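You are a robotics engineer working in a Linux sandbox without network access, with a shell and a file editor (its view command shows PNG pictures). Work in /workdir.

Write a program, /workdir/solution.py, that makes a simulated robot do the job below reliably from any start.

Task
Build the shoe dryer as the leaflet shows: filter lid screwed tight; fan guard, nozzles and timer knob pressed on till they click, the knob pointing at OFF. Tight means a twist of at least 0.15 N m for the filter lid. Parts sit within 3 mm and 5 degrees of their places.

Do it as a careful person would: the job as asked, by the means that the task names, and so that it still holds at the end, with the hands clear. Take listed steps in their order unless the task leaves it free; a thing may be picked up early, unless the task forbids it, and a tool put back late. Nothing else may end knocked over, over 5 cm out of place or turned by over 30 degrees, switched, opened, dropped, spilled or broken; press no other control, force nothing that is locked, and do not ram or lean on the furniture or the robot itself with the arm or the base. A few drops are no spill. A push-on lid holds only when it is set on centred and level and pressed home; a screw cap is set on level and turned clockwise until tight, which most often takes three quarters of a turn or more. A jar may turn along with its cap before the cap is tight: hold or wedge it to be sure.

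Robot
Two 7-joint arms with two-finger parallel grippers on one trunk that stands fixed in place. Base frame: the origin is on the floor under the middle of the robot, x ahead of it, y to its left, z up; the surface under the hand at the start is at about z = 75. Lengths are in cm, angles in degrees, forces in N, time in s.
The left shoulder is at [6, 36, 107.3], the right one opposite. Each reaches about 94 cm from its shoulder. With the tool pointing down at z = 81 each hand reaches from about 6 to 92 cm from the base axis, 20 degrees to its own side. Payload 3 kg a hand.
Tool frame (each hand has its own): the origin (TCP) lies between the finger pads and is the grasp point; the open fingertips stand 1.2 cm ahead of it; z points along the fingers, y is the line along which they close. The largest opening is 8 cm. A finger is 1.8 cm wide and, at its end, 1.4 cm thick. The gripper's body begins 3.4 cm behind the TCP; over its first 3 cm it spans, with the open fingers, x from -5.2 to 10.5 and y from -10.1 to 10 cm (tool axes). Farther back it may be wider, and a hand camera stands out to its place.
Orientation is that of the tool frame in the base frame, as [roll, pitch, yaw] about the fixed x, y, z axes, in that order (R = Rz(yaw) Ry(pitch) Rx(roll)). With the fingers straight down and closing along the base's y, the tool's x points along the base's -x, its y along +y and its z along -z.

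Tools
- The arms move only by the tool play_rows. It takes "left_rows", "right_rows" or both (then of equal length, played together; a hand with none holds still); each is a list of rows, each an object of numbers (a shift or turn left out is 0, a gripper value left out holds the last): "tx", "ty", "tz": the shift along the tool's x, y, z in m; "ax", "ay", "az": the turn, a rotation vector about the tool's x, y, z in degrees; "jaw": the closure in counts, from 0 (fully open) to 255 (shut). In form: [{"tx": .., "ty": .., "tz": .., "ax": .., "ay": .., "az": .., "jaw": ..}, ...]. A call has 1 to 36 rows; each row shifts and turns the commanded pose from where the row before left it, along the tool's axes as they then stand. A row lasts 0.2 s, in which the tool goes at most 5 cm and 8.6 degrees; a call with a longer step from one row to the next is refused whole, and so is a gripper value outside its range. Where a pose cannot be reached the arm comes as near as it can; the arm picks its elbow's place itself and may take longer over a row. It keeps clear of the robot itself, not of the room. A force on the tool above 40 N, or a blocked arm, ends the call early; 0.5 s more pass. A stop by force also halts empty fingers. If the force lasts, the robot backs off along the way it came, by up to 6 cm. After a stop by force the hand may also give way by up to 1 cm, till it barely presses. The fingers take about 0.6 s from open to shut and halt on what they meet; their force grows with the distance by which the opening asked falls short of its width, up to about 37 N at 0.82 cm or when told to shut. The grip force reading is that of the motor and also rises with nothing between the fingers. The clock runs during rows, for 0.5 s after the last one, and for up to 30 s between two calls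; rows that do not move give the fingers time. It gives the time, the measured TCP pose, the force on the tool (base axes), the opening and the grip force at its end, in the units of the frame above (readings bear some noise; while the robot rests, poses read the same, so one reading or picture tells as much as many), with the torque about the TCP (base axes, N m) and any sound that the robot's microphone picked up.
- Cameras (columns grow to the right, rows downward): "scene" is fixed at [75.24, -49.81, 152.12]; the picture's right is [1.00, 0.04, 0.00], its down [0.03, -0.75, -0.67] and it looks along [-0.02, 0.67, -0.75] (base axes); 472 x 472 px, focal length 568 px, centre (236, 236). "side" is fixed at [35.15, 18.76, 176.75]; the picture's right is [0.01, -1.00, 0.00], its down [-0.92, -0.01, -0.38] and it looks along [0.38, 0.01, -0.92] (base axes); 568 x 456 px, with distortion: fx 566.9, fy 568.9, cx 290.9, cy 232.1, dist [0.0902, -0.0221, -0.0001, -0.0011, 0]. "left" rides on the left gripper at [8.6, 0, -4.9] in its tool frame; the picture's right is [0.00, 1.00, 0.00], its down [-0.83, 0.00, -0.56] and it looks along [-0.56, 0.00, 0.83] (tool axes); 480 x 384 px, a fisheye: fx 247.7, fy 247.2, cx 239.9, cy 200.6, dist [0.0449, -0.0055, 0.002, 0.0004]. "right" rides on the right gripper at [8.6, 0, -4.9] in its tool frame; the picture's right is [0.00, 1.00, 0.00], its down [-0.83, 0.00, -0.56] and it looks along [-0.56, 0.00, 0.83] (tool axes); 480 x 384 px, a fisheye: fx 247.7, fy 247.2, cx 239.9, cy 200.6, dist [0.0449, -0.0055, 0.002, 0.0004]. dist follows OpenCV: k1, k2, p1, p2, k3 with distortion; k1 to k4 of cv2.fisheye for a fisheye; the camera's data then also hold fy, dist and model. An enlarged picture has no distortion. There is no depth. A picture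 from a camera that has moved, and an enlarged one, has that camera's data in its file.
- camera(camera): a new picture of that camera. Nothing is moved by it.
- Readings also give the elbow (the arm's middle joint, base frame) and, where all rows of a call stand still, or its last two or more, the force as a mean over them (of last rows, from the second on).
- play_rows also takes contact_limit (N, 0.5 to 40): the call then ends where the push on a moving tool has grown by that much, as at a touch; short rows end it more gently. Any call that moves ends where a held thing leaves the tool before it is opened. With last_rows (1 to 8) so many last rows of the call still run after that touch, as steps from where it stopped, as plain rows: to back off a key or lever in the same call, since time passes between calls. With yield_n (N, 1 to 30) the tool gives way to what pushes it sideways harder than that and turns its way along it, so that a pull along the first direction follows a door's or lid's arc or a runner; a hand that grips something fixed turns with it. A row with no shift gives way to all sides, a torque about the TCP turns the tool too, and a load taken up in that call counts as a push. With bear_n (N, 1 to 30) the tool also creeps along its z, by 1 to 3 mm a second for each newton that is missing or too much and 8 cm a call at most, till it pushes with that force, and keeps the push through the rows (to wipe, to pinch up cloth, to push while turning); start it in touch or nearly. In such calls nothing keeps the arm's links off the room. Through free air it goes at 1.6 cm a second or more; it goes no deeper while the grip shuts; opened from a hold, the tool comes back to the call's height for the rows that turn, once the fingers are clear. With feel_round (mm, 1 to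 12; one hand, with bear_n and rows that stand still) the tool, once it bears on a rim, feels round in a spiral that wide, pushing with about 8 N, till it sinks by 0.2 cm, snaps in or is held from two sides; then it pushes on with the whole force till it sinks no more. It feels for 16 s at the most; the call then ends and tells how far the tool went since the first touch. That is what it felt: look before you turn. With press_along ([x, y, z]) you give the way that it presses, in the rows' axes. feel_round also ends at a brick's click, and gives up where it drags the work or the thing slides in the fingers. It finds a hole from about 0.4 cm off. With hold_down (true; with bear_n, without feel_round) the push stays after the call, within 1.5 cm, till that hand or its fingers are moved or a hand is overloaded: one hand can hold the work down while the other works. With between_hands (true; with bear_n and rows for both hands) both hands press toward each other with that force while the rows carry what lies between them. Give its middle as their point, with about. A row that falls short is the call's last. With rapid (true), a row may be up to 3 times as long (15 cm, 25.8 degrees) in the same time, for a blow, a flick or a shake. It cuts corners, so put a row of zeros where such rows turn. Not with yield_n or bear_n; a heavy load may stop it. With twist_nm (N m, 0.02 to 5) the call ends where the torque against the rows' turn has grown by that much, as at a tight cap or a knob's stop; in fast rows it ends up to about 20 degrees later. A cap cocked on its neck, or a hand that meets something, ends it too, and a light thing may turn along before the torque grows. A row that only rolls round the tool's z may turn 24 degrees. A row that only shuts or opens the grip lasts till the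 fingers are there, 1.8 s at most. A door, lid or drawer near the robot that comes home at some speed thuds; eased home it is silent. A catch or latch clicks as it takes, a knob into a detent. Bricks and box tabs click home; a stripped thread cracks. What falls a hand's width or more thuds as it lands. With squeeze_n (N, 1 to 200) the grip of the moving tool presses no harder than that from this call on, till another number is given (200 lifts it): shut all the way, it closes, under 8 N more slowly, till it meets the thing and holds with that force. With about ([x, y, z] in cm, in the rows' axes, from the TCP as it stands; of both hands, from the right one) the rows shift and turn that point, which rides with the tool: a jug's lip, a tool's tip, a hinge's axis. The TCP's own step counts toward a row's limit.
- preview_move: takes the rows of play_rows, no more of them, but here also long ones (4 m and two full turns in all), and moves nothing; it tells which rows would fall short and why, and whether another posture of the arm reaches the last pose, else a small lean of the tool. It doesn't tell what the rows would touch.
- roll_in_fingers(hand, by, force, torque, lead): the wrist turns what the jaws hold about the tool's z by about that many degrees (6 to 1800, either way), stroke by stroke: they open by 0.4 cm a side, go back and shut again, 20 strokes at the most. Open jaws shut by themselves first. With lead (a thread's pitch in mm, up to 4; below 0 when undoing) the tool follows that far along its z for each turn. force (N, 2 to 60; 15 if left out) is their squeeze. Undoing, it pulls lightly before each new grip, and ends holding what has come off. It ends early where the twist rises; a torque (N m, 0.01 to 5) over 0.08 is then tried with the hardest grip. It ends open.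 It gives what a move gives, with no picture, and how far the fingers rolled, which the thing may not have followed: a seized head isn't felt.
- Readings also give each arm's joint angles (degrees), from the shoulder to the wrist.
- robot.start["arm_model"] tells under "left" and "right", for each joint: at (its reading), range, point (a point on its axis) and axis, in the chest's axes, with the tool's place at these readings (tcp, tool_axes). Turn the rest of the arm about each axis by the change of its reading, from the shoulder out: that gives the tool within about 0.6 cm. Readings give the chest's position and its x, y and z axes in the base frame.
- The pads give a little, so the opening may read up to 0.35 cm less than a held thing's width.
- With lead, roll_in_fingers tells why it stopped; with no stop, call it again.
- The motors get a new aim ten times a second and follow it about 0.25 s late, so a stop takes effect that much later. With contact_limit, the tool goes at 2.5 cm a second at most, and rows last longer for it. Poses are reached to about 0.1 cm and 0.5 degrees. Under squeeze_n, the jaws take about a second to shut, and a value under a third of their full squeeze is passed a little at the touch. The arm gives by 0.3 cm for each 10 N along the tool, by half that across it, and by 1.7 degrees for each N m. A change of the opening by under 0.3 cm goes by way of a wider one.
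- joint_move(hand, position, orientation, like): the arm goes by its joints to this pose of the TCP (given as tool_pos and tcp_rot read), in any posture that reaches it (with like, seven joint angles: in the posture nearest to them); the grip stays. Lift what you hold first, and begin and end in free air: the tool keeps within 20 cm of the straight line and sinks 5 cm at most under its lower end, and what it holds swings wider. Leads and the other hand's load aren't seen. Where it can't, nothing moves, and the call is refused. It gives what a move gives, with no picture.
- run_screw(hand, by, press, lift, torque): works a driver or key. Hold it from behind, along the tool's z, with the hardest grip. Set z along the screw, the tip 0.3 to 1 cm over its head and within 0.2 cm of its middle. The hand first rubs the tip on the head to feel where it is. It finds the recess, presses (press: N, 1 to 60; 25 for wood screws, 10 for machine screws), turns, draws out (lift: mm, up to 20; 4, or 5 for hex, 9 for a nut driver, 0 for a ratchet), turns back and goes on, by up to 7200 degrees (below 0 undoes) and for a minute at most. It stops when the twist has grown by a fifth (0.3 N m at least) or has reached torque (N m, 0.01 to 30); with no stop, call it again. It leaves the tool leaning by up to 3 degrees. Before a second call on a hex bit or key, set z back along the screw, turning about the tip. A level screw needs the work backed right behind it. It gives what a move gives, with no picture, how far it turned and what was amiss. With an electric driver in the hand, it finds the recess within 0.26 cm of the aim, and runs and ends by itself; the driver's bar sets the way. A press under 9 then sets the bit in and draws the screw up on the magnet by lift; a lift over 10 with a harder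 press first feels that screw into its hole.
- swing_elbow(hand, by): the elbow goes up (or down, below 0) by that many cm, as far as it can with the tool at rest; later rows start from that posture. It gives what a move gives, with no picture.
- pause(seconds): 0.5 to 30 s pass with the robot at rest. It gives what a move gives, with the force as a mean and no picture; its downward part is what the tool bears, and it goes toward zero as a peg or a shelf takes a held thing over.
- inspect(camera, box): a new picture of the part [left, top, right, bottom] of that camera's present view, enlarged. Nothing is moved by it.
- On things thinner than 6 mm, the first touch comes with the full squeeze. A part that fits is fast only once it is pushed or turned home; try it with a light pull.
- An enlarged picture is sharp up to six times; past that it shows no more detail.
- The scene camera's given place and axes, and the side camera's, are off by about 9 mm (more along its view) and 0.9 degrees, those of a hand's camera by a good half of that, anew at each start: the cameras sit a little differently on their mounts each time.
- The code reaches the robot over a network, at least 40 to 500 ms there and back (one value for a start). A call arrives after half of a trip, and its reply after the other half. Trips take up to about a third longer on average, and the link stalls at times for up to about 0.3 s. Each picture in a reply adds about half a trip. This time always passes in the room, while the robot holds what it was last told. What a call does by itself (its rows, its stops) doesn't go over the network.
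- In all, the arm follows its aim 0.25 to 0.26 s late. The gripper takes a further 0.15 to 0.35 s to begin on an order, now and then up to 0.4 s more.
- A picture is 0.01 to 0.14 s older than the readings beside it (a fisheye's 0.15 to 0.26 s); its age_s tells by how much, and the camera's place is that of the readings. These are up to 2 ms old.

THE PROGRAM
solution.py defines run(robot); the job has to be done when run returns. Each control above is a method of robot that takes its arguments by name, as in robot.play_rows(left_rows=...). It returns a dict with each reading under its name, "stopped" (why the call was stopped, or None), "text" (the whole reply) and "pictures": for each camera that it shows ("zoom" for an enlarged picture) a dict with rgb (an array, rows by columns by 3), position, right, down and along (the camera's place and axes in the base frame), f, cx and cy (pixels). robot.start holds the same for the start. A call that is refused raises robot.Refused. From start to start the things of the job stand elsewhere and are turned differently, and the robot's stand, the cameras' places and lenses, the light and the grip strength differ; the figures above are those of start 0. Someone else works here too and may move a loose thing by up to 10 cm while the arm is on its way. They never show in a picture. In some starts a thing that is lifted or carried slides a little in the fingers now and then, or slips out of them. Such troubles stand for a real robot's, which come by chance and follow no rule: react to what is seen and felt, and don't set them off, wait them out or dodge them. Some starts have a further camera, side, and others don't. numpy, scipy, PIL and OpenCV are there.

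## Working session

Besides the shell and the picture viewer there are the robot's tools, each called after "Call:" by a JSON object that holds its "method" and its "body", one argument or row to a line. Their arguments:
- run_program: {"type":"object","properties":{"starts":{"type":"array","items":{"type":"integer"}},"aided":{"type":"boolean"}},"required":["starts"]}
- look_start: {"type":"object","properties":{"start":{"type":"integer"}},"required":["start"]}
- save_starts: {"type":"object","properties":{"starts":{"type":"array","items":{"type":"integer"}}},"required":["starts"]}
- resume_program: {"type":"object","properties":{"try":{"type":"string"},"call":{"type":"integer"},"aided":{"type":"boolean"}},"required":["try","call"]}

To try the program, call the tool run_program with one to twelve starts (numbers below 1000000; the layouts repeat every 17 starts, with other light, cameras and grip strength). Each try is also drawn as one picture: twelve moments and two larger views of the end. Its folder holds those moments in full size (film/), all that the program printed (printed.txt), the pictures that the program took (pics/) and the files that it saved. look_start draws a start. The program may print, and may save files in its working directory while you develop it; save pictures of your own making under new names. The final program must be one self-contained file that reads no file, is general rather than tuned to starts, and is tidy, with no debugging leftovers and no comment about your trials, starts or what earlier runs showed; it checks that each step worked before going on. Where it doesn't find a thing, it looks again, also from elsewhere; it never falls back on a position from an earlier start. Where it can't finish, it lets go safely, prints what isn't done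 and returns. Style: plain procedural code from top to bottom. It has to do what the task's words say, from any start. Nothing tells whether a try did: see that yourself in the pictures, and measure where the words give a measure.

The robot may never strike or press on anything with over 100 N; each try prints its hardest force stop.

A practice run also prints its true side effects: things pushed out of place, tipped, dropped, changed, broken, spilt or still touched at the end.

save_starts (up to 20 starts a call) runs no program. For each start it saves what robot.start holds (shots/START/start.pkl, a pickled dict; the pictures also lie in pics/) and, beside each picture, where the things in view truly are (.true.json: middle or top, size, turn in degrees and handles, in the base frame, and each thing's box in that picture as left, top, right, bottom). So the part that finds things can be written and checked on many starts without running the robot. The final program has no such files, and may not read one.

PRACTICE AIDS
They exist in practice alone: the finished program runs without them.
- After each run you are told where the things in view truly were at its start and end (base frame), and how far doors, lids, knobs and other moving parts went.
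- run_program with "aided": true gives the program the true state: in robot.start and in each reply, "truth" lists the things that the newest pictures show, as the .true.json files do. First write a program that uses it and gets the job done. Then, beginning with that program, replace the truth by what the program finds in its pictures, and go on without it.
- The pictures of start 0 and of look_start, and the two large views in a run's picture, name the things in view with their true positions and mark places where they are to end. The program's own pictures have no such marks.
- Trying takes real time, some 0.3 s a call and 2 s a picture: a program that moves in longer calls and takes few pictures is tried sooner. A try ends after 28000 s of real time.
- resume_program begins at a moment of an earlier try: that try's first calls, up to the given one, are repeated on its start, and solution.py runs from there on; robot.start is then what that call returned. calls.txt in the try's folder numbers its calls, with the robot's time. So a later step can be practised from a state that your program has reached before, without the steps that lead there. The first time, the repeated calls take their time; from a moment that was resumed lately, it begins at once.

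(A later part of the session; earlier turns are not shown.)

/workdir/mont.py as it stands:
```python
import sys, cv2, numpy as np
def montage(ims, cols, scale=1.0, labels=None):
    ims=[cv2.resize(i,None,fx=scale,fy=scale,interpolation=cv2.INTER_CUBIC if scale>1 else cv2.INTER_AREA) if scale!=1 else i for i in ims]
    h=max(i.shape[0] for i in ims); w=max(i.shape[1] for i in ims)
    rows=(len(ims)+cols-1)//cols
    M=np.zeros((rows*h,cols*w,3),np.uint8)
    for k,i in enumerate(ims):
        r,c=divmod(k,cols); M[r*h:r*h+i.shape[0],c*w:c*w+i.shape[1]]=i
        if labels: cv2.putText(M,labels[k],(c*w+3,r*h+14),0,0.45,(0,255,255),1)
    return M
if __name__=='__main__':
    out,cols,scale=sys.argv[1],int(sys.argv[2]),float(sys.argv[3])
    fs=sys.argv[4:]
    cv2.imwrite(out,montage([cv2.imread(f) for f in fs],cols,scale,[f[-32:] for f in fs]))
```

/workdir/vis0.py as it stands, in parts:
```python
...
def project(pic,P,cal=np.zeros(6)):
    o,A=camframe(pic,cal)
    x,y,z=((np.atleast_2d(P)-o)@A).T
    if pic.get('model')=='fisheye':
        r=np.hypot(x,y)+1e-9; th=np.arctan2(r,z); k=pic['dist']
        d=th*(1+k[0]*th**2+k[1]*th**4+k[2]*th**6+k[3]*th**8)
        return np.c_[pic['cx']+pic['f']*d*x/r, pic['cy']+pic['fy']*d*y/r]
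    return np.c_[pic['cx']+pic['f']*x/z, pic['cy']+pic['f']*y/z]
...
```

View /workdir/tmp/a.png

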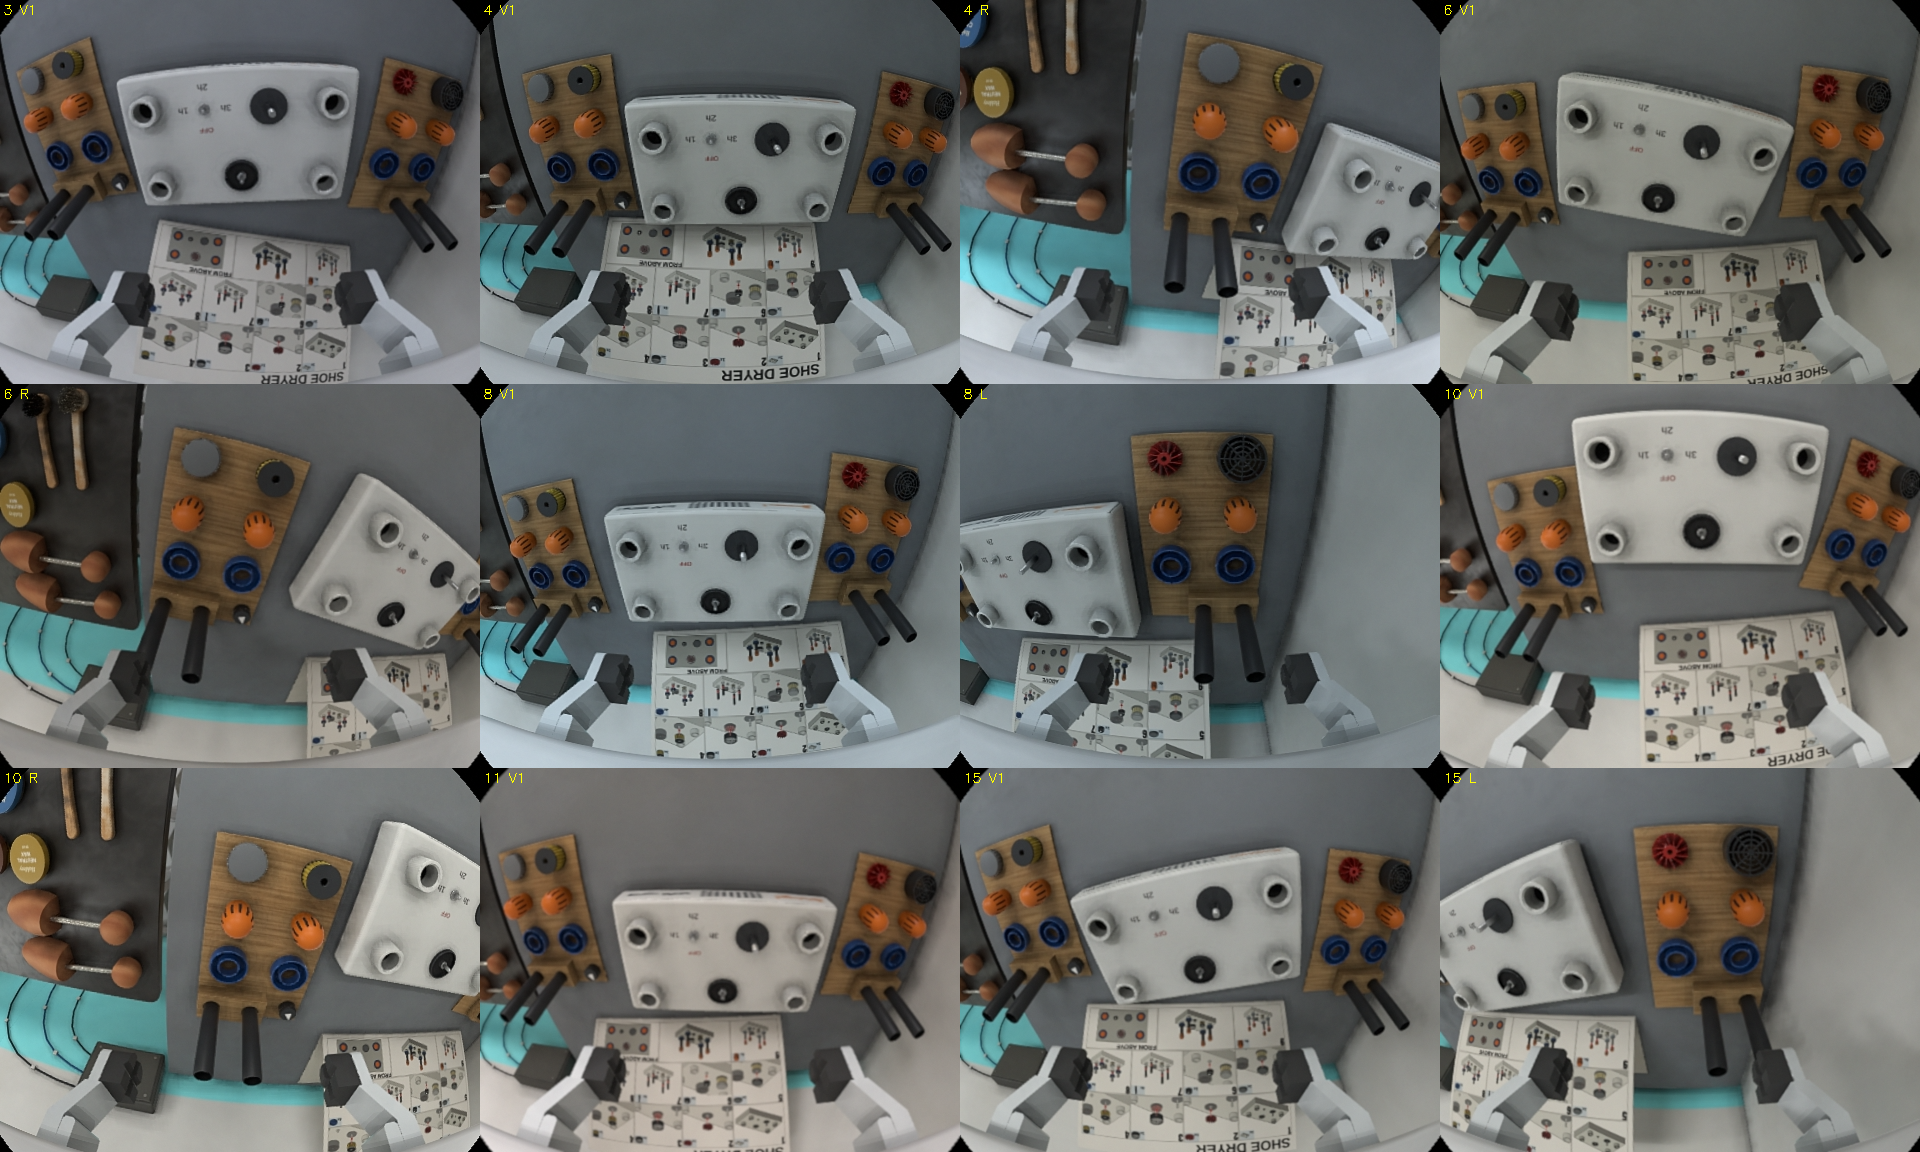

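```bash
cd /workdir; cat > tmp/arm.py <<'E'
import sys; sys.path.insert(0,'/workdir')
from vis0 import *
from mont import montage
st=pickle.load(open('shots/1/start.pkl','rb'))
def fk(h,q):
    m=st['arm_model'][h]; pts=np.array(m['point']+[m['tcp']],float); ax=np.array(m['axis'],float); R=np.array(m['tool_axes']).T
    for i in range(7):
        Q=Rot.from_rotvec(ax[i]/np.linalg.norm(ax[i])*(q[i]-m['at'][i]),degrees=True).as_matrix()
        pts[i+1:]=pts[i]+(pts[i+1:]-pts[i])@Q.T; ax[i+1:]=ax[i+1:]@Q.T; R=Q@R
    return pts+[0,0,107.29],ax,R
unit=lambda v: v/np.linalg.norm(v,axis=-1,keepdims=True)
def arm(h,P,R):
    S=np.array([6,36 if h=='left' else -36,107.3]); z=R[:,2]; back=P-20.7*z
    n=unit((back-S)*[1,1,0])
    for _ in range(4):
        n=unit(n-(n@z)*z); W=back-8.8*n; d=np.linalg.norm(W-S); e=(W-S)/d
        dn=unit(e*e[2]-[0,0,1]); a=np.arccos(np.clip((d*d+39.28**2-32.66**2)/(2*d*39.28),-1,1))+np.radians(12.1)
        f=e*np.cos(a)+dn*np.sin(a); n=f
    n=unit(n-(n@z)*z); k=np.cross(n,z)
    return W,d,np.degrees([np.arcsin(-k@np.cross(f,unit(np.cross([0,0,1],f)))),np.arccos(f@z),np.arctan2(-n@R[:,1],-n@R[:,0])])
if __name__=='__main__':
  print(st['arm_model']['right']['range'])
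  ims=[]
  for s in (1,4):
    D=pickle.load(open(f'runs/008_start{s}/data.pkl','rb'))
    for d in D:
        if d['tag']=='scene':
            im=cv2.resize(d['rgb'][...,::-1].copy(),None,fx=1.35,fy=1.35)
            for h in ('left','right'):
                pts,ax,R=fk(h,d['r'][h+'_joint angles']); W=pts[4]; k=ax[5]; f=-ax[4]; z=R[:,2]; T=pts[7]
                n=np.cross(z,k) ; n*=np.sign(n@(T-20.7*z-W)); kk=np.cross(z,n)
                sp=[(W,5.3),(W+5*kk,5.3),(W+8.5*kk,4.6),(W+8*kk-7*f,4.2),(W+6*kk-14*f,4.2),(W+2*kk-21*f,5.5),(W-27*f,6),(W+4.4*n,5.2),(T-20.7*z,4.8),(T-25*z,4.6),(T-16*z,4.6),(T-12.5*z,4.5),(T+R@[9.3,0,-5.9],1.7),(T,.3)]
                for c,r in sp:
                    u=project(d,c)[0]*1.35; dist=(c-d['position'])@d['along']
                    if dist>10: cv2.circle(im,tuple(int(x) for x in u),int(d['f']*r/dist*1.35),(0,255,0),1)
            ims.append(im); continue
        h=d['hand']; q=d['r'][h+'_joint angles']; pts,ax,R=fk(h,q); W,dd,j=arm(h,d['p'],d['R'])
        print(s,d['tag'],pts[7]-d['p'],'W err',W-pts[4],round(dd,1),j,q)
  cv2.imwrite('tmp/a.png',montage(ims,3))
E
python3 tmp/arm.py; python3 - <<'E'
import json,glob
for s in range(17):
    t=json.load(open(f'/workdir/shots/{s}/pics/000_scene.true.json'))['things']
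    print(s,[x['foot_top_z'] for x in t if x['name']=='dryer base'],len(t),end='; ')
E
```

```text
[[-164.0, 164.0], [-99.0, 99.0], [-164.0, 164.0], [6.0, 174.0], [-164.0, 164.0], [-33.0, 179.0], [-209.0, 119.0]]
1 V1 [-0.029 -0.026 -0.048] W err [-0.018 -0.129  0.044] 57.0 [-0.    66.242 13.179] [7.1, 11.5, 6.6, 102.4, -1.4, 66.2, 14.1]
1 C0 [ 0.006 -0.082 -0.044] W err [-0.049 -0.429  0.174] 71.3 [ 14.108  94.99  -45.589] [-0.8, 57.6, 13.1, 42.5, 3.8, 94.3, -42.4]
1 C1 [ 0.007  0.013 -0.01 ] W err [0.082 0.128 0.071] 64.4 [-23.089  69.396  22.706] [26.4, 37.6, -4.0, 79.9, -20.5, 68.8, 21.4]
1 C2 [-0.002  0.004  0.023] W err [0.099 0.193 0.034] 72.0 [-13.681 102.991  49.146] [23.0, 66.5, -8.8, 26.2, -6.0, 102.9, 47.6]
1 C3 [0.012 0.009 0.015] W err [ 0.047 -0.233  0.084] 58.1 [27.634 51.762 -2.664] [-0.1, 26.6, 4.7, 99.5, 25.2, 51.0, -1.3]
1 L [-0.026 -0.058 -0.027] W err [-0.03   0.252  0.021] 56.8 [ -0.272  59.989 -11.139] [-5.4, 17.3, -6.1, 103.0, 1.8, 60.0, -12.5]
1 R [-0.002  0.042  0.038] W err [-0.193  0.352 -0.036] 61.2 [  0.055  63.614 -14.224] [16.2, 26.0, 9.8, 90.4, -4.8, 63.8, 16.9]
1 D0 [0.008 0.026 0.031] W err [-0.263  0.854  0.415] 64.7 [-28.453  54.063 -13.149] [14.7, 38.8, 18.0, 79.8, 14.9, 51.2, 19.7]
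1 D1 [-0.031 -0.014 -0.091] W err [-0.774  1.614  0.612] 63.1 [-21.421  47.222  57.992] [7.9, 38.0, 28.0, 85.2, -1.3, 45.2, -45.8]
1 D2 [-0.036  0.024  0.038] W err [ 0.166 -0.075  0.045] 59.5 [ 35.14   40.317 -33.312] [47.3, 29.3, -2.4, 95.6, -33.6, 39.8, 32.5]
4 V1 [ 0.024 -0.004  0.005] W err [-0.036 -0.115  0.002] 57.1 [ 0.    66.342 12.914] [8.3, 11.8, 5.0, 101.9, -1.1, 66.3, 13.6]
4 C0 [-0.029 -0.022 -0.039] W err [ 0.021 -0.402  0.135] 70.3 [ 12.916  92.385 -50.44 ] [-4.6, 51.9, 10.5, 51.7, 5.2, 91.7, -47.5]
4 C1 [-0.033 -0.009 -0.052] W err [0.159 0.249 0.149] 62.2 [-23.913  64.895  20.328] [23.8, 33.4, -5.9, 87.6, -20.5, 64.0, 18.5]
4 C2 [-0.002  0.023  0.008] W err [0.076 0.212 0.045] 72.0 [-11.568 104.875  56.895] [17.9, 65.6, -9.4, 27.2, -3.5, 104.4, 55.2]
4 C3 [0.002 0.029 0.016] W err [ 0.054 -0.298  0.085] 57.8 [27.727 53.624 -7.664] [-6.7, 26.0, 6.3, 100.3, 24.4, 52.8, -5.8]
4 L [0.045 0.039 0.072] W err [-0.047  0.086 -0.062] 56.6 [  0.205  59.563 -11.401] [-8.3, 17.3, -3.1, 103.2, 1.2, 59.6, -12.0]
4 R [ 0.005  0.015 -0.007] W err [-0.146  0.293  0.013] 60.8 [  0.028  63.274 -14.476] [18.0, 25.2, 7.6, 91.6, -3.6, 63.3, 16.6]
4 D0 [ 0.005 -0.009 -0.107] W err [-0.36   0.753  0.46 ] 67.0 [-27.015  55.615 -18.312] [20.8, 44.5, 16.1, 70.3, 13.7, 53.3, 24.1]
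4 D1 [-0.029  0.015 -0.067] W err [-0.826  1.387  0.515] 65.5 [-19.017  48.476  51.857] [15.7, 42.9, 25.3, 76.5, -3.2, 46.9, -40.9]
4 D2 [-0.019  0.013 -0.023] W err [ 0.195 -0.107  0.121] 63.4 [ 32.519  46.672 -32.757] [52.2, 36.4, -3.8, 83.6, -29.7, 45.9, 31.5]
0 [[75.0, 85.0]] 16; 1 [[75.0, 85.0]] 16; 2 [[75.0, 85.0]] 16; 3 [[75.0, 85.0]] 16; 4 [[75.0, 85.0]] 16; 5 [[75.0, 85.0]] 16; 6 [[75.0, 85.0]] 16; 7 [[75.0, 85.0]] 16; 8 [[75.0, 85.0]] 16; 9 [[75.0, 85.0]] 16; 10 [[75.0, 85.0]] 16; 11 [[75.0, 85.0]] 16; 12 [[75.0, 85.0]] 16; 13 [[75.0, 85.0]] 16; 14 [[75.0, 85.0]] 16; 15 [[75.0, 85.0]] 16; 16 [[75.0, 85.0]] 16; 
```

View /workdir/tmp/a.png

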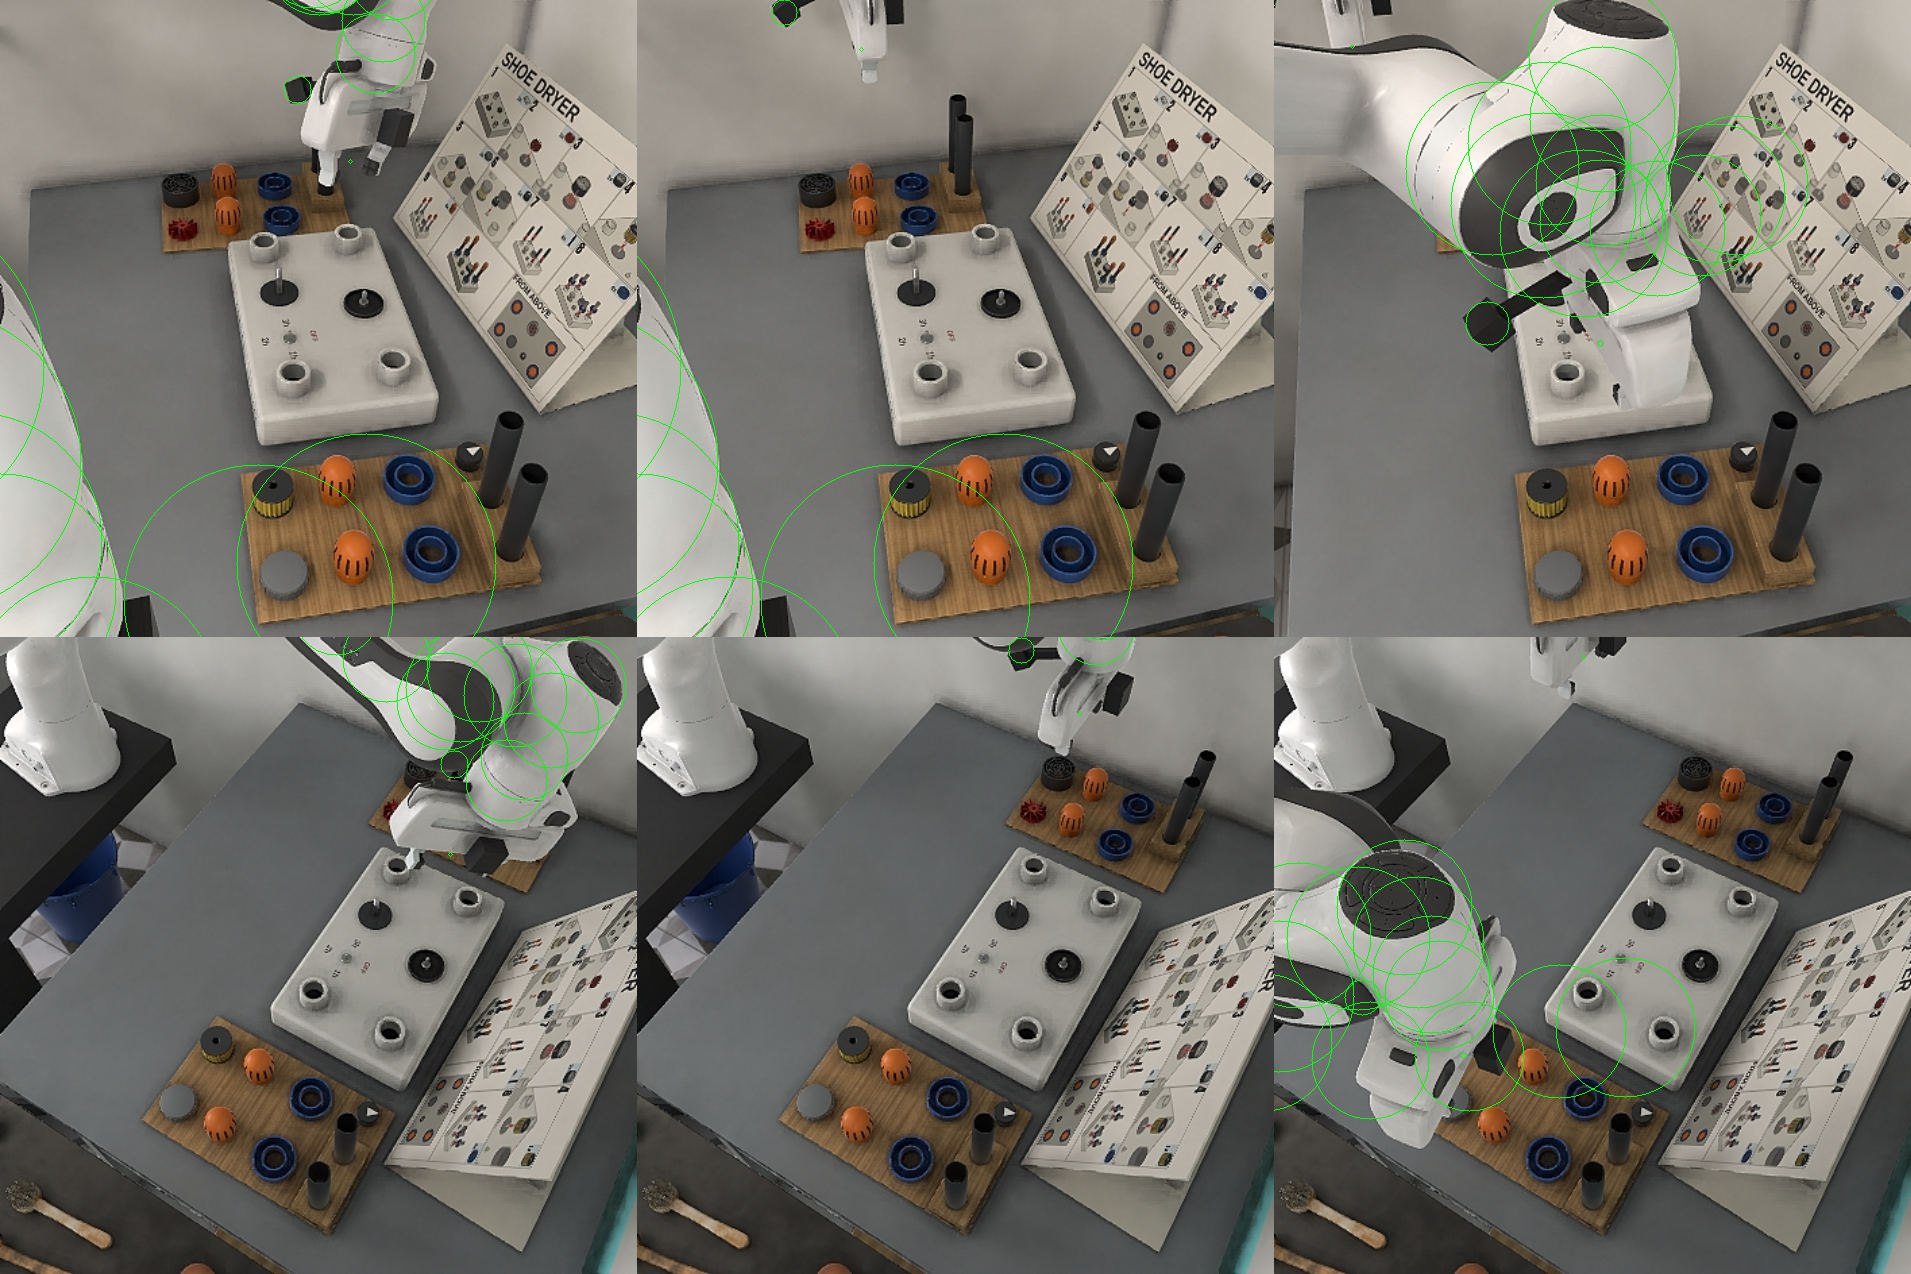

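```bash
mkdir -p /workdir/src; cd /workdir; cat > src/a_const.py <<'E'
"""Builds the shoe dryer with two arms and their hand cameras.

Lengths are in cm, angles in degrees, forces in N. Every part is a round body that is known by
its outline. Its pose is its foot (the middle of its underside) and its axis.
"""
from types import SimpleNamespace as Record

import cv2
import numpy as np
from scipy.spatial.transform import Rotation

# ---------------------------------------------------------------- the things

UP = np.array([0.0, 0.0, 1.0])
TABLE, TRAY, DECK = 75.0, 75.5, 80.6
BASE_HALF = np.array([10.5, 16.5])
LEAFLET_HALF, LEAFLET_LEAN = 20.0, 30.0

# Places on the base's deck: towards its back (where OFF is), towards its left.
FAN, STUD, TIMER = (5.2, 0.0), (-5.0, 4.0), (-5.0, -4.5)
SOCKETS = [(5.8, -12.2), (5.8, 12.2), (-5.8, -12.2), (-5.8, 12.2)]

# Outlines as (radius, height) from the bottom up.
SHAPES = {name: np.array(shape) for name, shape in {
    "wheel": [(2.17, 0), (2.17, 1.4)],
    "guard": [(2.9, 0), (2.87, 2.8)],
    "filter": [(2.17, 0), (2.17, 3.0)],
    "lid": [(2.37, 0), (2.37, 1.3), (2.25, 1.5)],
    "knob": [(1.5, 0), (1.5, 1.85)],
    "tube": [(1.2, 0), (1.3, 0.15), (1.3, 14.85), (1.2, 15.0)],
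    "collar": [(2.8, 0), (2.8, 1.65)],
    "nozzle": [(1.76, 0), (1.95, 2.3), (1.95, 3.6), (1.62, 4.6), (0.7, 5.35)],
    "well": [(2.54, 0), (2.54, 0.57)],
    "disc": [(2.5, 0), (2.5, 0.29)],
    "socket": [(1.334, 2.25), (1.334, 2.26)],
}.items()}

S = Record()  # what the program knows during a run


# ---------------------------------------------------------------- geometry

def unit(v):
    return v / (np.linalg.norm(v, axis=-1, keepdims=True) + 1e-12)


def dot(a, b):
    return (a * b).sum(-1)


def turn(vector):
    """Rotation matrix of a rotation vector in degrees."""
    return Rotation.from_rotvec(vector, degrees=True).as_matrix()


def angle_between(a, b):
    return np.degrees(np.arccos(np.clip(dot(unit(a), unit(b)), -1, 1)))


def on_deck(place, height=0.0):
    return np.r_[S.base[:2], DECK + height] + turn(S.base[2] * UP) @ np.r_[place, 0.0]


def hand_boxes(opening):
    """The gripper as boxes (low corner, high corner) in the tool frame."""
    boxes = [((-1.9, -10.1, -7.0), (1.9, 10.1, -3.4)), ((-3.0, -9.5, -10.3), (3.0, 9.5, -7.0)),
             ((-5.2, -1.7, -8.8), (-2.9, 1.7, -4.9)), ((8.0, -1.3, -7.4), (10.5, 1.3, -4.3))]
    for half, inner, outer, back, front in ((0.9, 0, 1.5, -0.6, 1.2), (0.9, 0.4, 2.0, -1.5, -0.6),
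                                            (1.05, 0.9, 2.6, -3.4, -1.5)):
        inner, outer = inner + opening / 2, outer + opening / 2
        boxes += [((-half, inner, back), (half, outer, front)), ((-half, -outer, back), (half, -inner, front))]
    return np.array(boxes)
E
cat > src/b_vision.py <<'E'


# ---------------------------------------------------------------- pictures

def camera_frame(pic):
    """Place and axes of a picture's camera, with the mounting error taken out."""
    mount = S.mount[pic.hand]
    return pic.position + pic.axes @ mount[:3], pic.axes @ turn(mount[3:])


def lens(pic, theta):
    t = theta * theta
    return 1 + t * (pic.dist[0] + t * (pic.dist[1] + t * (pic.dist[2] + t * pic.dist[3])))


def project(pic, points):
    eye, axes = camera_frame(pic)
    local = (points - eye) @ axes
    side = np.hypot(local[..., 0], local[..., 1]) + 1e-9
    theta = np.arctan2(side, local[..., 2])
    bent = np.tan(np.minimum(theta, 1.5)) if pic.dist is None else theta * lens(pic, theta)
    return pic.centre + pic.focal * local[..., :2] * (bent / side)[..., None]


def rays(pic, pixels):
    flat = (pixels - pic.centre) / pic.focal
    bent = np.linalg.norm(flat, axis=-1, keepdims=True) + 1e-9
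    theta = np.arctan(bent)
    if pic.dist is not None:
        for _ in range(6):
            theta = bent / lens(pic, theta)
    return np.concatenate([flat / bent * np.sin(theta), np.cos(theta)], -1) @ camera_frame(pic)[1].T


def hits_box(origin, directions, low, high):
    with np.errstate(divide="ignore", invalid="ignore"):
        a, b = (low - origin) / directions, (high - origin) / directions
    return np.minimum(a, b).max(-1).clip(0) < np.maximum(a, b).min(-1)


def develop(raw, hand, tool, opening):
    """A picture in which white is 1 and whatever the gripper hides is NaN."""
    pic = Record(hand=hand, tool=tool, position=np.array(raw["position"], float),
                 axes=np.c_[raw["right"], raw["down"], raw["along"]], centre=np.array([raw["cx"], raw["cy"]]),
                 focal=np.array([raw["f"], raw.get("fy", raw["f"])]), dist=raw.get("dist"))
    pic.rgb = cv2.GaussianBlur(raw["rgb"].astype(np.float32), (0, 0), 0.6) / S.white[hand]
    rows, columns = pic.rgb.shape[:2]
    pixels = np.stack(np.meshgrid(np.arange(1.5, columns, 3), np.arange(1.5, rows, 3)), -1)
    origin, directions = (camera_frame(pic)[0] - tool[0]) @ tool[1], rays(pic, pixels) @ tool[1]
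    hidden = np.linalg.norm(pixels - pic.centre, axis=-1) > 1.08 * pic.focal[0]
    for low, high in np.delete(hand_boxes(opening), 3, 0):
        hidden |= hits_box(origin, directions, low - 0.12, high + 0.12)
    pic.rgb[cv2.resize(hidden.astype(np.uint8), (columns, rows), interpolation=cv2.INTER_NEAREST) > 0] = np.nan
    return pic


def colours(pic, points):
    """Colours that the picture shows at these points in space; NaN where it does not show them."""
    pixels = project(pic, points).reshape(-1, 2).astype(np.float32) - 0.5
    grid = np.resize(pixels, (len(pixels) // 500 + 1, 500, 2))
    seen = cv2.remap(pic.rgb, grid, None, cv2.INTER_LINEAR, borderValue=(np.nan,) * 3)
    return seen.reshape(-1, 3)[:len(pixels)].reshape(points.shape)


def ramp(value, zero, one):
    return np.clip((value - zero) / (one - zero), 0, 1)


def likeness(kind, rgb):
    """How well colours suit a kind of thing, from 0 to 1."""
    red, green, blue = np.moveaxis(np.log(rgb + 0.04), -1, 0)
    warm, yellow, light = red - green, green - blue, rgb.mean(-1)
    plain = ramp(np.hypot(warm, yellow), 0.36, 0.18)
    if kind == "wheel":
        return ramp(warm - yellow, 0.2, 0.5)
    if kind == "nozzle":
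        return ramp(warm, 0.42, 0.58) * ramp(yellow, 0.25, 0.5)
    if kind == "collar":
        return ramp(-warm - yellow, 0.3, 0.6)
    if kind == "lid":
        return plain * ramp(light, 0.25, 0.38) * ramp(light, 0.9, 0.75)
    if kind == "filter":
        return np.maximum(plain * ramp(light, 0.48, 0.36), ramp(yellow - 2 * warm, 0.1, 0.4))
    if kind == "socket":
        return ramp(light, 1.0, 0.3)
    if kind in ("well", "disc"):
        return ramp(light, 0.7, 0.4)
    return plain * ramp(light, 0.42, 0.28)


# ---------------------------------------------------------------- outlines

def outline(shape, feet, axes, eye, spacing):
    """Points on the silhouettes of round bodies, their outward normals and which body each is of."""
    radius, level = shape.T
    height = dot(eye - feet, axes)[:, None]
    flat = eye - feet - height * axes
    away = np.linalg.norm(flat, axis=1, keepdims=True) + 1e-6
    slope = np.diff(radius) / np.diff(level)
    grazing = (radius[:-1] + slope * (height - level[:-1])) / away
    limits = np.c_[np.where(height < level[0], -2, 2), grazing, np.where(height > level[-1], -2, 2)]
    samples = []
    for i, (r, z) in enumerate(shape):
        phi = np.linspace(0, 2 * np.pi, int(2 * np.pi * r / spacing), endpoint=False)
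        body, k = np.nonzero((np.cos(phi) > limits[:, [i]]) != (np.cos(phi) > limits[:, [i + 1]]))
        samples.append(np.c_[body, phi[k], np.tile([r, z, 0, 1, 0], (len(k), 1))])
        if i < len(slope):
            body = np.nonzero(abs(grazing[:, i]) < 1)[0]
            for rise in np.arange(spacing / 2, level[i + 1] - z, spacing):
                side = np.tile([r + slope[i] * rise, z + rise, slope[i], 0, 1], (len(body), 1))
                samples += [np.c_[body, sign * np.arccos(grazing[body, i]), side] for sign in (1, -1)]
    body, phi, r, z, outward, around, upward = np.vstack(samples).T[:, :, None]
    body = body[:, 0].astype(int)
    axis, front = axes[body], (flat / away)[body]
    radial = np.cos(phi) * front + np.sin(phi) * np.cross(axis, front)
    points = feet[body] + r * radial + z * axis
    normals = unit(np.cross(points - eye, outward * radial + around * np.cross(axis, radial) + upward * axis))
    return points, normals * np.sign(dot(normals, points - feet[body] - level.mean() * axis))[:, None], body


def find_edges(pic, kind, foot, axis, reach):
    """Silhouette points of a body, their normals, how far along these its edge is seen, and weights."""
    eye = camera_frame(pic)[0]
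    points, normals, _ = outline(SHAPES[kind], foot[None], axis[None], eye, 0.2)
    pixel = np.linalg.norm(points - eye, axis=1) / min(pic.focal[0], 600)
    step = np.median(pixel) / 2
    offsets = np.arange(-int(reach / step) - 5, int(reach / step) + 6) * step
    rgb = colours(pic, points[:, None] + offsets[:, None] * normals[:, None])
    seen = np.isfinite(rgb).all((1, 2))
    points, normals, pixel, rgb = points[seen], normals[seen], pixel[seen], rgb[seen]
    change = np.linalg.norm(rgb[:, 5:-1] + rgb[:, 6:] - rgb[:, 1:-5] - rgb[:, :-6], axis=2) / 2
    before, here, after = change[:, :-2], change[:, 1:-1], change[:, 2:]
    like = likeness(kind, rgb)
    inside, outside = like[:, :-8], like[:, 8:]
    merit = (here >= before) * (here > after) * ramp(here, 0.015, 0.15) * inside * (1.15 - outside)
    merit = merit * (1 - 0.3 * (offsets[4:-4] / (reach + step)) ** 2)
    best = np.arange(len(points)), merit.argmax(1)
    between = (before - after)[best] / (2 * (before + after - 2 * here)[best] - 1e-9)
    shift = offsets[4:-4][best[1]] + step * np.clip(between, -1, 1)
    return points, normals, shift, ramp(merit[best], 0.01, 0.3) / (0.5 * pixel + 0.03)


def robust_solve(rows, values, weights, prior_rows, prior_values, scale):
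    """Weighted least squares with priors, in which values that are off by over `scale` count less."""
    step = np.zeros(rows.shape[1])
    for widen in (4, 2, 1, 1):
        w = weights / (1 + ((rows @ step - values) / (scale * widen)) ** 2)
        step = np.linalg.lstsq(np.vstack([rows * w[:, None], prior_rows]), np.r_[values * w, prior_values], None)[0]
    return step


def fit(pic, kind, foot, axis, spread, lean, reach=0.5):
    """Fits a part's pose to a picture. `spread` (three rows) and `lean` (two rows) are the ways in
    which its middle may be off and turned, each as long as the doubt about it. Gives the foot, the
    axis and the share of the visible outline that lies on an edge."""
    half = SHAPES[kind][-1, 1] / 2
    middle, state, share = foot + half * axis, np.zeros(5), 0.0
    start = axis
    for width in (reach, reach * 0.6, 0.2, 0.15, 0.12):
        points, normals, shift, weights = find_edges(pic, kind, foot, axis, width)
        if len(points) < 12:
            return foot, axis, 0.0
        rows = np.c_[normals @ spread.T, np.cross(points - foot - half * axis, normals) @ np.radians(lean).T]
        step = robust_solve(rows, shift, weights, np.eye(5), -state, width / 3)
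        state += step
        axis = turn(state[3:] @ lean) @ start
        foot = middle + state[:3] @ spread - half * axis
        share = np.mean((abs(shift - rows @ step) < 0.08) & (weights > 1))
    return foot, axis, share


# ---------------------------------------------------------------- the base and its surroundings

def match_flat(pics, level, pattern, middle, span, yaws):
    """Best place (x, y, yaw) and correlation of a brightness pattern that lies flat at a height."""
    cell, best = 0.3, (None, -1.0)
    size = np.array(pattern.shape) // 2 + (np.array(span) / cell).astype(int)
    grid = np.stack(np.meshgrid(*[np.arange(-n, n + 1) * cell for n in size], [0.0], indexing="ij"), -1)[:, :, 0]
    for yaw in yaws:
        points = np.r_[middle, level] + grid @ turn(yaw * UP).T
        views = np.array([colours(pic, points).min(-1) for pic in pics])
        light = (np.nansum(views, 0) + 0.005) / (np.isfinite(views).sum(0) + 0.01)
        score = cv2.matchTemplate(light.astype(np.float32), pattern.astype(np.float32), cv2.TM_CCOEFF_NORMED)
        at = np.unravel_index(score.argmax(), score.shape)
        if score[at] > best[1]:
            best = np.r_[points[tuple(at + np.array(pattern.shape) // 2)][:2], yaw], score[at]
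    return best


def pattern_grid(half_x, half_y):
    return np.meshgrid(*[np.arange(-int(h / 0.3), int(h / 0.3) + 1) * 0.3 for h in (half_x, half_y)], indexing="ij")


def match_base(pic):
    u, v = pattern_grid(*(BASE_HALF + 2))
    pattern = np.where((abs(u) < BASE_HALF[0]) & (abs(v) < BASE_HALF[1]), 1.0, 0.4)
    for place in (FAN, STUD):
        pattern[np.hypot(u - place[0], v - place[1]) < 2.5] = 0.0
    return match_flat([pic], DECK, pattern, (70, 22), (20, 20), np.arange(-44, 45, 2))


def deck_marks():
    return [("well", FAN, 0.0), ("disc", STUD, 0.0)] + [("socket", place, 0.0) for place in SOCKETS]


def fit_base(pics, reaches, calibrate):
    """Fits the base's place to the marks on its deck and, if asked, the cameras' mounts with it.
    Gives the share of the marks' outlines that lie on an edge."""
    prior = 1 / np.r_[3, 3, 10, np.tile([0.5] * 3 + [0.6] * 3, 2) * (1 if calibrate else 1e-6)]
    for reach in reaches:
        blocks = []
        for pic in pics:
            eye, axes = camera_frame(pic)
            for kind, place, height in deck_marks():
                foot = on_deck(place, height)
                if kind == "socket" and (reach > 0.5 or angle_between(eye - foot, UP) > 55):
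                    continue
                points, normals, shift, weights = find_edges(pic, kind, foot, UP, reach)
                rows = np.zeros((len(points), 15))
                rows[:, :3] = np.c_[normals[:, :2], np.radians(np.cross(points - on_deck((0, 0)), normals)[:, 2])]
                first = 3 if pic.hand == "left" else 9
                rows[:, first:first + 6] = -np.c_[normals @ axes, np.radians(np.cross(points - eye, normals) @ axes)]
                blocks.append((rows, shift, weights))
        rows, shift, weights = (np.concatenate(block) for block in zip(*blocks))
        known = np.r_[0, 0, 0, S.mount["left"], S.mount["right"]] * calibrate
        step = robust_solve(rows, shift, weights, np.diag(prior), -known * prior, reach / 3)
        S.base = S.base + step[:3]
        S.mount = {"left": S.mount["left"] + step[3:9], "right": S.mount["right"] + step[9:]}
    return np.mean((abs(shift - rows @ step) < 0.06) & (weights > 1)) if len(shift) > 30 else 0.0
E
cat > build.py <<'E'
import glob,sys
src=''.join(open(f).read() for f in sorted(glob.glob('/workdir/src/[a-z]_*.py')))
open('/workdir/sol_lib.py','w').write(src)
E
cat > tmp/t1.py <<'E'
import sys,time,pickle; sys.path.insert(0,'/workdir')
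from sol_lib import *
np.set_printoptions(precision=3, suppress=True, linewidth=170)
def load(s,quiet=False,use=None):
    D=[d for d in pickle.load(open(f'/workdir/runs/008_start{s}/data.pkl','rb')) if d['tag']!='scene']
    S.mount={'left':np.zeros(6),'right':np.zeros(6)}; S.white={'left':np.float32(170),'right':np.float32(170)}
    dev=lambda d: develop(d['rgb'] is None or d,d['hand'],(d['p'],d['R']),8.0)
    P={d['tag']:dev(d) for d in D}; t=time.time()
    S.base,sc=match_base(P['V1']); b0=S.base.copy()
    for h,tag in (('left','V1'),('right','D0')):
        S.white[h]=np.nanmedian(colours(P[tag],np.array([on_deck((u,v)) for u in (-1,0,1) for v in range(-10,11)])),0)*170
    P={d['tag']:dev(d) for d in D}
    sh=fit_base([P[k] for k in (use or ('V1','C0','C1','C2','C3','D0','D1','D2'))],(1.2,0.8,0.45,0.3,0.2,0.12,0.1),True)
    truth=D[0]['r']['truth']; b=[t for t in truth if t['name']=='dryer base'][0]
    if not quiet: print(s,round(sc,2),b0,S.base,b['centre'],b['yaw']+90,round(sh,2),S.white['left'].round(),S.white['right'].round(),'\n   ',S.mount['left'],S.mount['right'],round(time.time()-t,1))
    return {d['tag']:dev(d) for d in D},D
if __name__=='__main__':
  for s in (1,3,4,6,8,10,11,15):
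    P,D=load(s); print('    white by view',[int(100*np.nanmedian(colours(p,np.array([on_deck((u,v)) for u in (-1,0,1) for v in range(-10,11)])))) for p in P.values()])
    m=np.r_[S.base,S.mount['left'],S.mount['right']]
    load(s,True,('V1','C1','C3','D0','D2')); print('    fewer',np.r_[S.base,S.mount['left'],S.mount['right']]-m)
E
python3 build.py; python3 tmp/t1.py
```

```text
1 0.76 [74.724 19.734 -2.   ] [74.896 20.042 -2.629] [74.8, 20.0, 80.0] -3.0 0.83 [150. 149. 140.] [148. 151. 144.] 
    [ 0.454 -0.083  0.122  0.052 -0.372  0.365] [ 0.587  0.105  0.874 -0.233  0.133 -0.176] 1.2
    white by view [100, 98, 101, 96, 98, 100, 109, 99, 107, 85]
    fewer [ 0.073 -0.019 -0.091 -0.025  0.064  0.055  0.021 -0.011  0.064  0.044  0.065  0.014  0.059 -0.131  0.017]
3 0.8 [69.4   21.979  2.   ] [69.934 21.696  2.62 ] [70.0, 21.7, 80.0] 2.0 0.83 [141. 144. 147.] [169. 155. 146.] 
    [-0.264  0.086  0.035 -0.297  0.026  0.047] [-0.247 -0.195  0.908 -0.382  0.104 -0.394] 1.2
    white by view [99, 99, 98, 103, 102, 98, 98, 99, 109, 82]
    fewer [ 0.078  0.012 -0.15   0.02   0.041  0.055 -0.055 -0.055  0.135  0.091  0.09   0.007  0.084 -0.236  0.081]
4 0.75 [74.2 25.6  0. ] [74.469 25.768  0.393] [74.4, 25.7, 80.0] 0.0 0.89 [126. 132. 130.] [150. 156. 156.] 
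    [-0.065  0.188 -0.11   0.18   0.497  0.068] [-0.118  0.24  -0.473  0.255  0.278  0.109] 1.0
    white by view [100, 112, 110, 103, 108, 117, 95, 100, 97, 89]
    fewer [ 0.064  0.018 -0.05   0.026  0.049  0.049  0.003 -0.021  0.054  0.09   0.086  0.029  0.084 -0.169  0.002]
6 0.73 [ 73.203  19.965 -14.   ] [ 74.038  20.413 -13.043] [74.1, 20.4, 80.0] -13.0 0.86 [140. 141. 133.] [151. 150. 144.] 
    [ 0.091 -0.104  1.048 -0.564  0.246  0.072] [ 0.043  0.25  -0.388 -0.251  0.302  0.541] 1.0
    white by view [99, 106, 101, 108, 102, 110, 103, 100, 105, 77]
    fewer [ 0.014  0.017 -0.02   0.027 -0.     0.01  -0.012 -0.024  0.014 -0.008 -0.031  0.061 -0.064  0.045  0.021]
8 0.75 [77.2 21.1  0. ] [77.492 21.395  0.411] [77.5, 21.4, 80.0] 0.0 0.81 [143. 154. 155.] [172. 178. 175.] 
    [ 0.169  0.043 -0.859  0.1   -0.001  0.1  ] [ 0.26   0.062  0.51  -0.158  0.378 -0.605] 1.1
    white by view [100, 96, 102, 97, 104, 96, 94, 99, 88, 79]
    fewer [ 0.124 -0.039 -0.071 -0.043  0.067  0.1   -0.041  0.013  0.057  0.097  0.124  0.042  0.096 -0.288 -0.01 ]
10 0.75 [64.9 25.   0. ] [64.824 24.666  0.081] [64.8, 24.7, 80.0] 0.0 0.83 [180. 178. 170.] [174. 174. 166.] 
    [-0.442 -0.447  0.586 -0.046  0.022 -0.217] [ 0.414 -0.415 -0.012 -0.121 -0.004 -0.124] 1.1
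    white by view [99, 102, 96, 95, 102, 98, 108, 99, 100, 89]
    fewer [ 0.074  0.016 -0.257  0.057  0.037  0.053 -0.024 -0.142  0.212  0.067  0.034  0.056  0.03  -0.148  0.204]
11 0.74 [78.426 22.606 -2.   ] [78.741 22.653 -1.65 ] [78.8, 22.6, 80.0] -2.0 0.74 [168. 162. 153.] [162. 167. 167.] 
    [ 0.156 -0.138  0.263 -0.061 -0.164  0.023] [ 0.4   -0.038  0.497 -0.662  0.267  0.168] 0.8
    white by view [100, 93, 98, 97, 95, 98, 99, 100, 105, 90]
    fewer [ 0.078  0.004 -0.119  0.02   0.054  0.066 -0.018 -0.062  0.088  0.117  0.121  0.019  0.154 -0.266  0.021]
15 0.76 [73.896 20.988 12.   ] [74.284 22.09  11.269] [74.3, 22.1, 80.0] 11.0 0.81 [161. 162. 157.] [198. 202. 202.] 
    [ 0.795 -0.24   0.123 -0.3    0.302  0.218] [-0.108  0.243  0.435 -0.489  0.154 -0.065] 1.1
    white by view [100, 99, 98, 103, 106, 105, 104, 99, 98, 84]
    fewer [ 0.102  0.032 -0.144  0.017  0.079  0.084 -0.003  0.006  0.13   0.081  0.082  0.095  0.058 -0.144  0.088]
```

```bash
cd /workdir; cat > tmp/dbg.py <<'E'
import sys; sys.path.insert(0,'/workdir')
import sol_lib as L
from sol_lib import *
from mont import montage
def crop(pic,kind,foot,axis,reach=0.15,size=240,half=None,label='',edges=True):
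    mid=foot+SHAPES[kind][-1,1]/2*axis; c=project(pic,mid); d=np.linalg.norm(mid-camera_frame(pic)[0])
    if half is None:
        pts=project(pic,outline(SHAPES[kind],foot[None],axis[None],camera_frame(pic)[0],0.3)[0]); c=(pts.max(0)+pts.min(0))/2; half=(pts.max(0)-pts.min(0)).max()*0.68+3
    k=size/2/half; M=np.array([[k,0,size/2-k*(c[0]-.5)-.5],[0,k,size/2-k*(c[1]-.5)-.5]])
    im=np.nan_to_num(pic.rgb,nan=0.0); im[np.isnan(pic.rgb[...,0])]=(0.5,0,0.5)
    im=cv2.warpAffine((np.clip(im,0,1.3)/1.3)**0.8*255,M,(size,size),flags=cv2.INTER_CUBIC).clip(0,255).astype(np.uint8)[...,::-1].copy()
    X,N,s,w=find_edges(pic,kind,foot,axis,reach)
    T=lambda P: ((project(pic,P)-c)*k+size/2).astype(int)
    for q in T(X): cv2.circle(im,tuple(q),1,(0,255,0),-1) if not edges else im.__setitem__((np.clip(q[1],0,size-1),np.clip(q[0],0,size-1)),(0,255,0))
    if edges:
        for q,ww in zip(T(X+s[:,None]*N),w):
            if ww>1: cv2.circle(im,tuple(q),1,(0,0,255) if ww>6 else (255,255,0),-1)
    cv2.putText(im,label,(2,12),0,0.42,(0,255,255),1)
    return im
E
cat > tmp/t2.py <<'E'
from t1 import *
from dbg import *
P,D=load(8)
ims=[crop(P[t],k,on_deck(pl,h),UP,label=t,size=200) for t in ('V1','C0','C1','C3','D0','D1') for k,pl,h in deck_marks()]
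cv2.imwrite('/workdir/tmp/a.png',montage(ims,6))
E
cd tmp; python3 t2.py
```

```text
8 0.75 [77.2 21.1  0. ] [77.492 21.395  0.411] [77.5, 21.4, 80.0] 0.0 0.81 [143. 154. 155.] [172. 178. 175.] 
    [ 0.169  0.043 -0.859  0.1   -0.001  0.1  ] [ 0.26   0.062  0.51  -0.158  0.378 -0.605] 1.1
```

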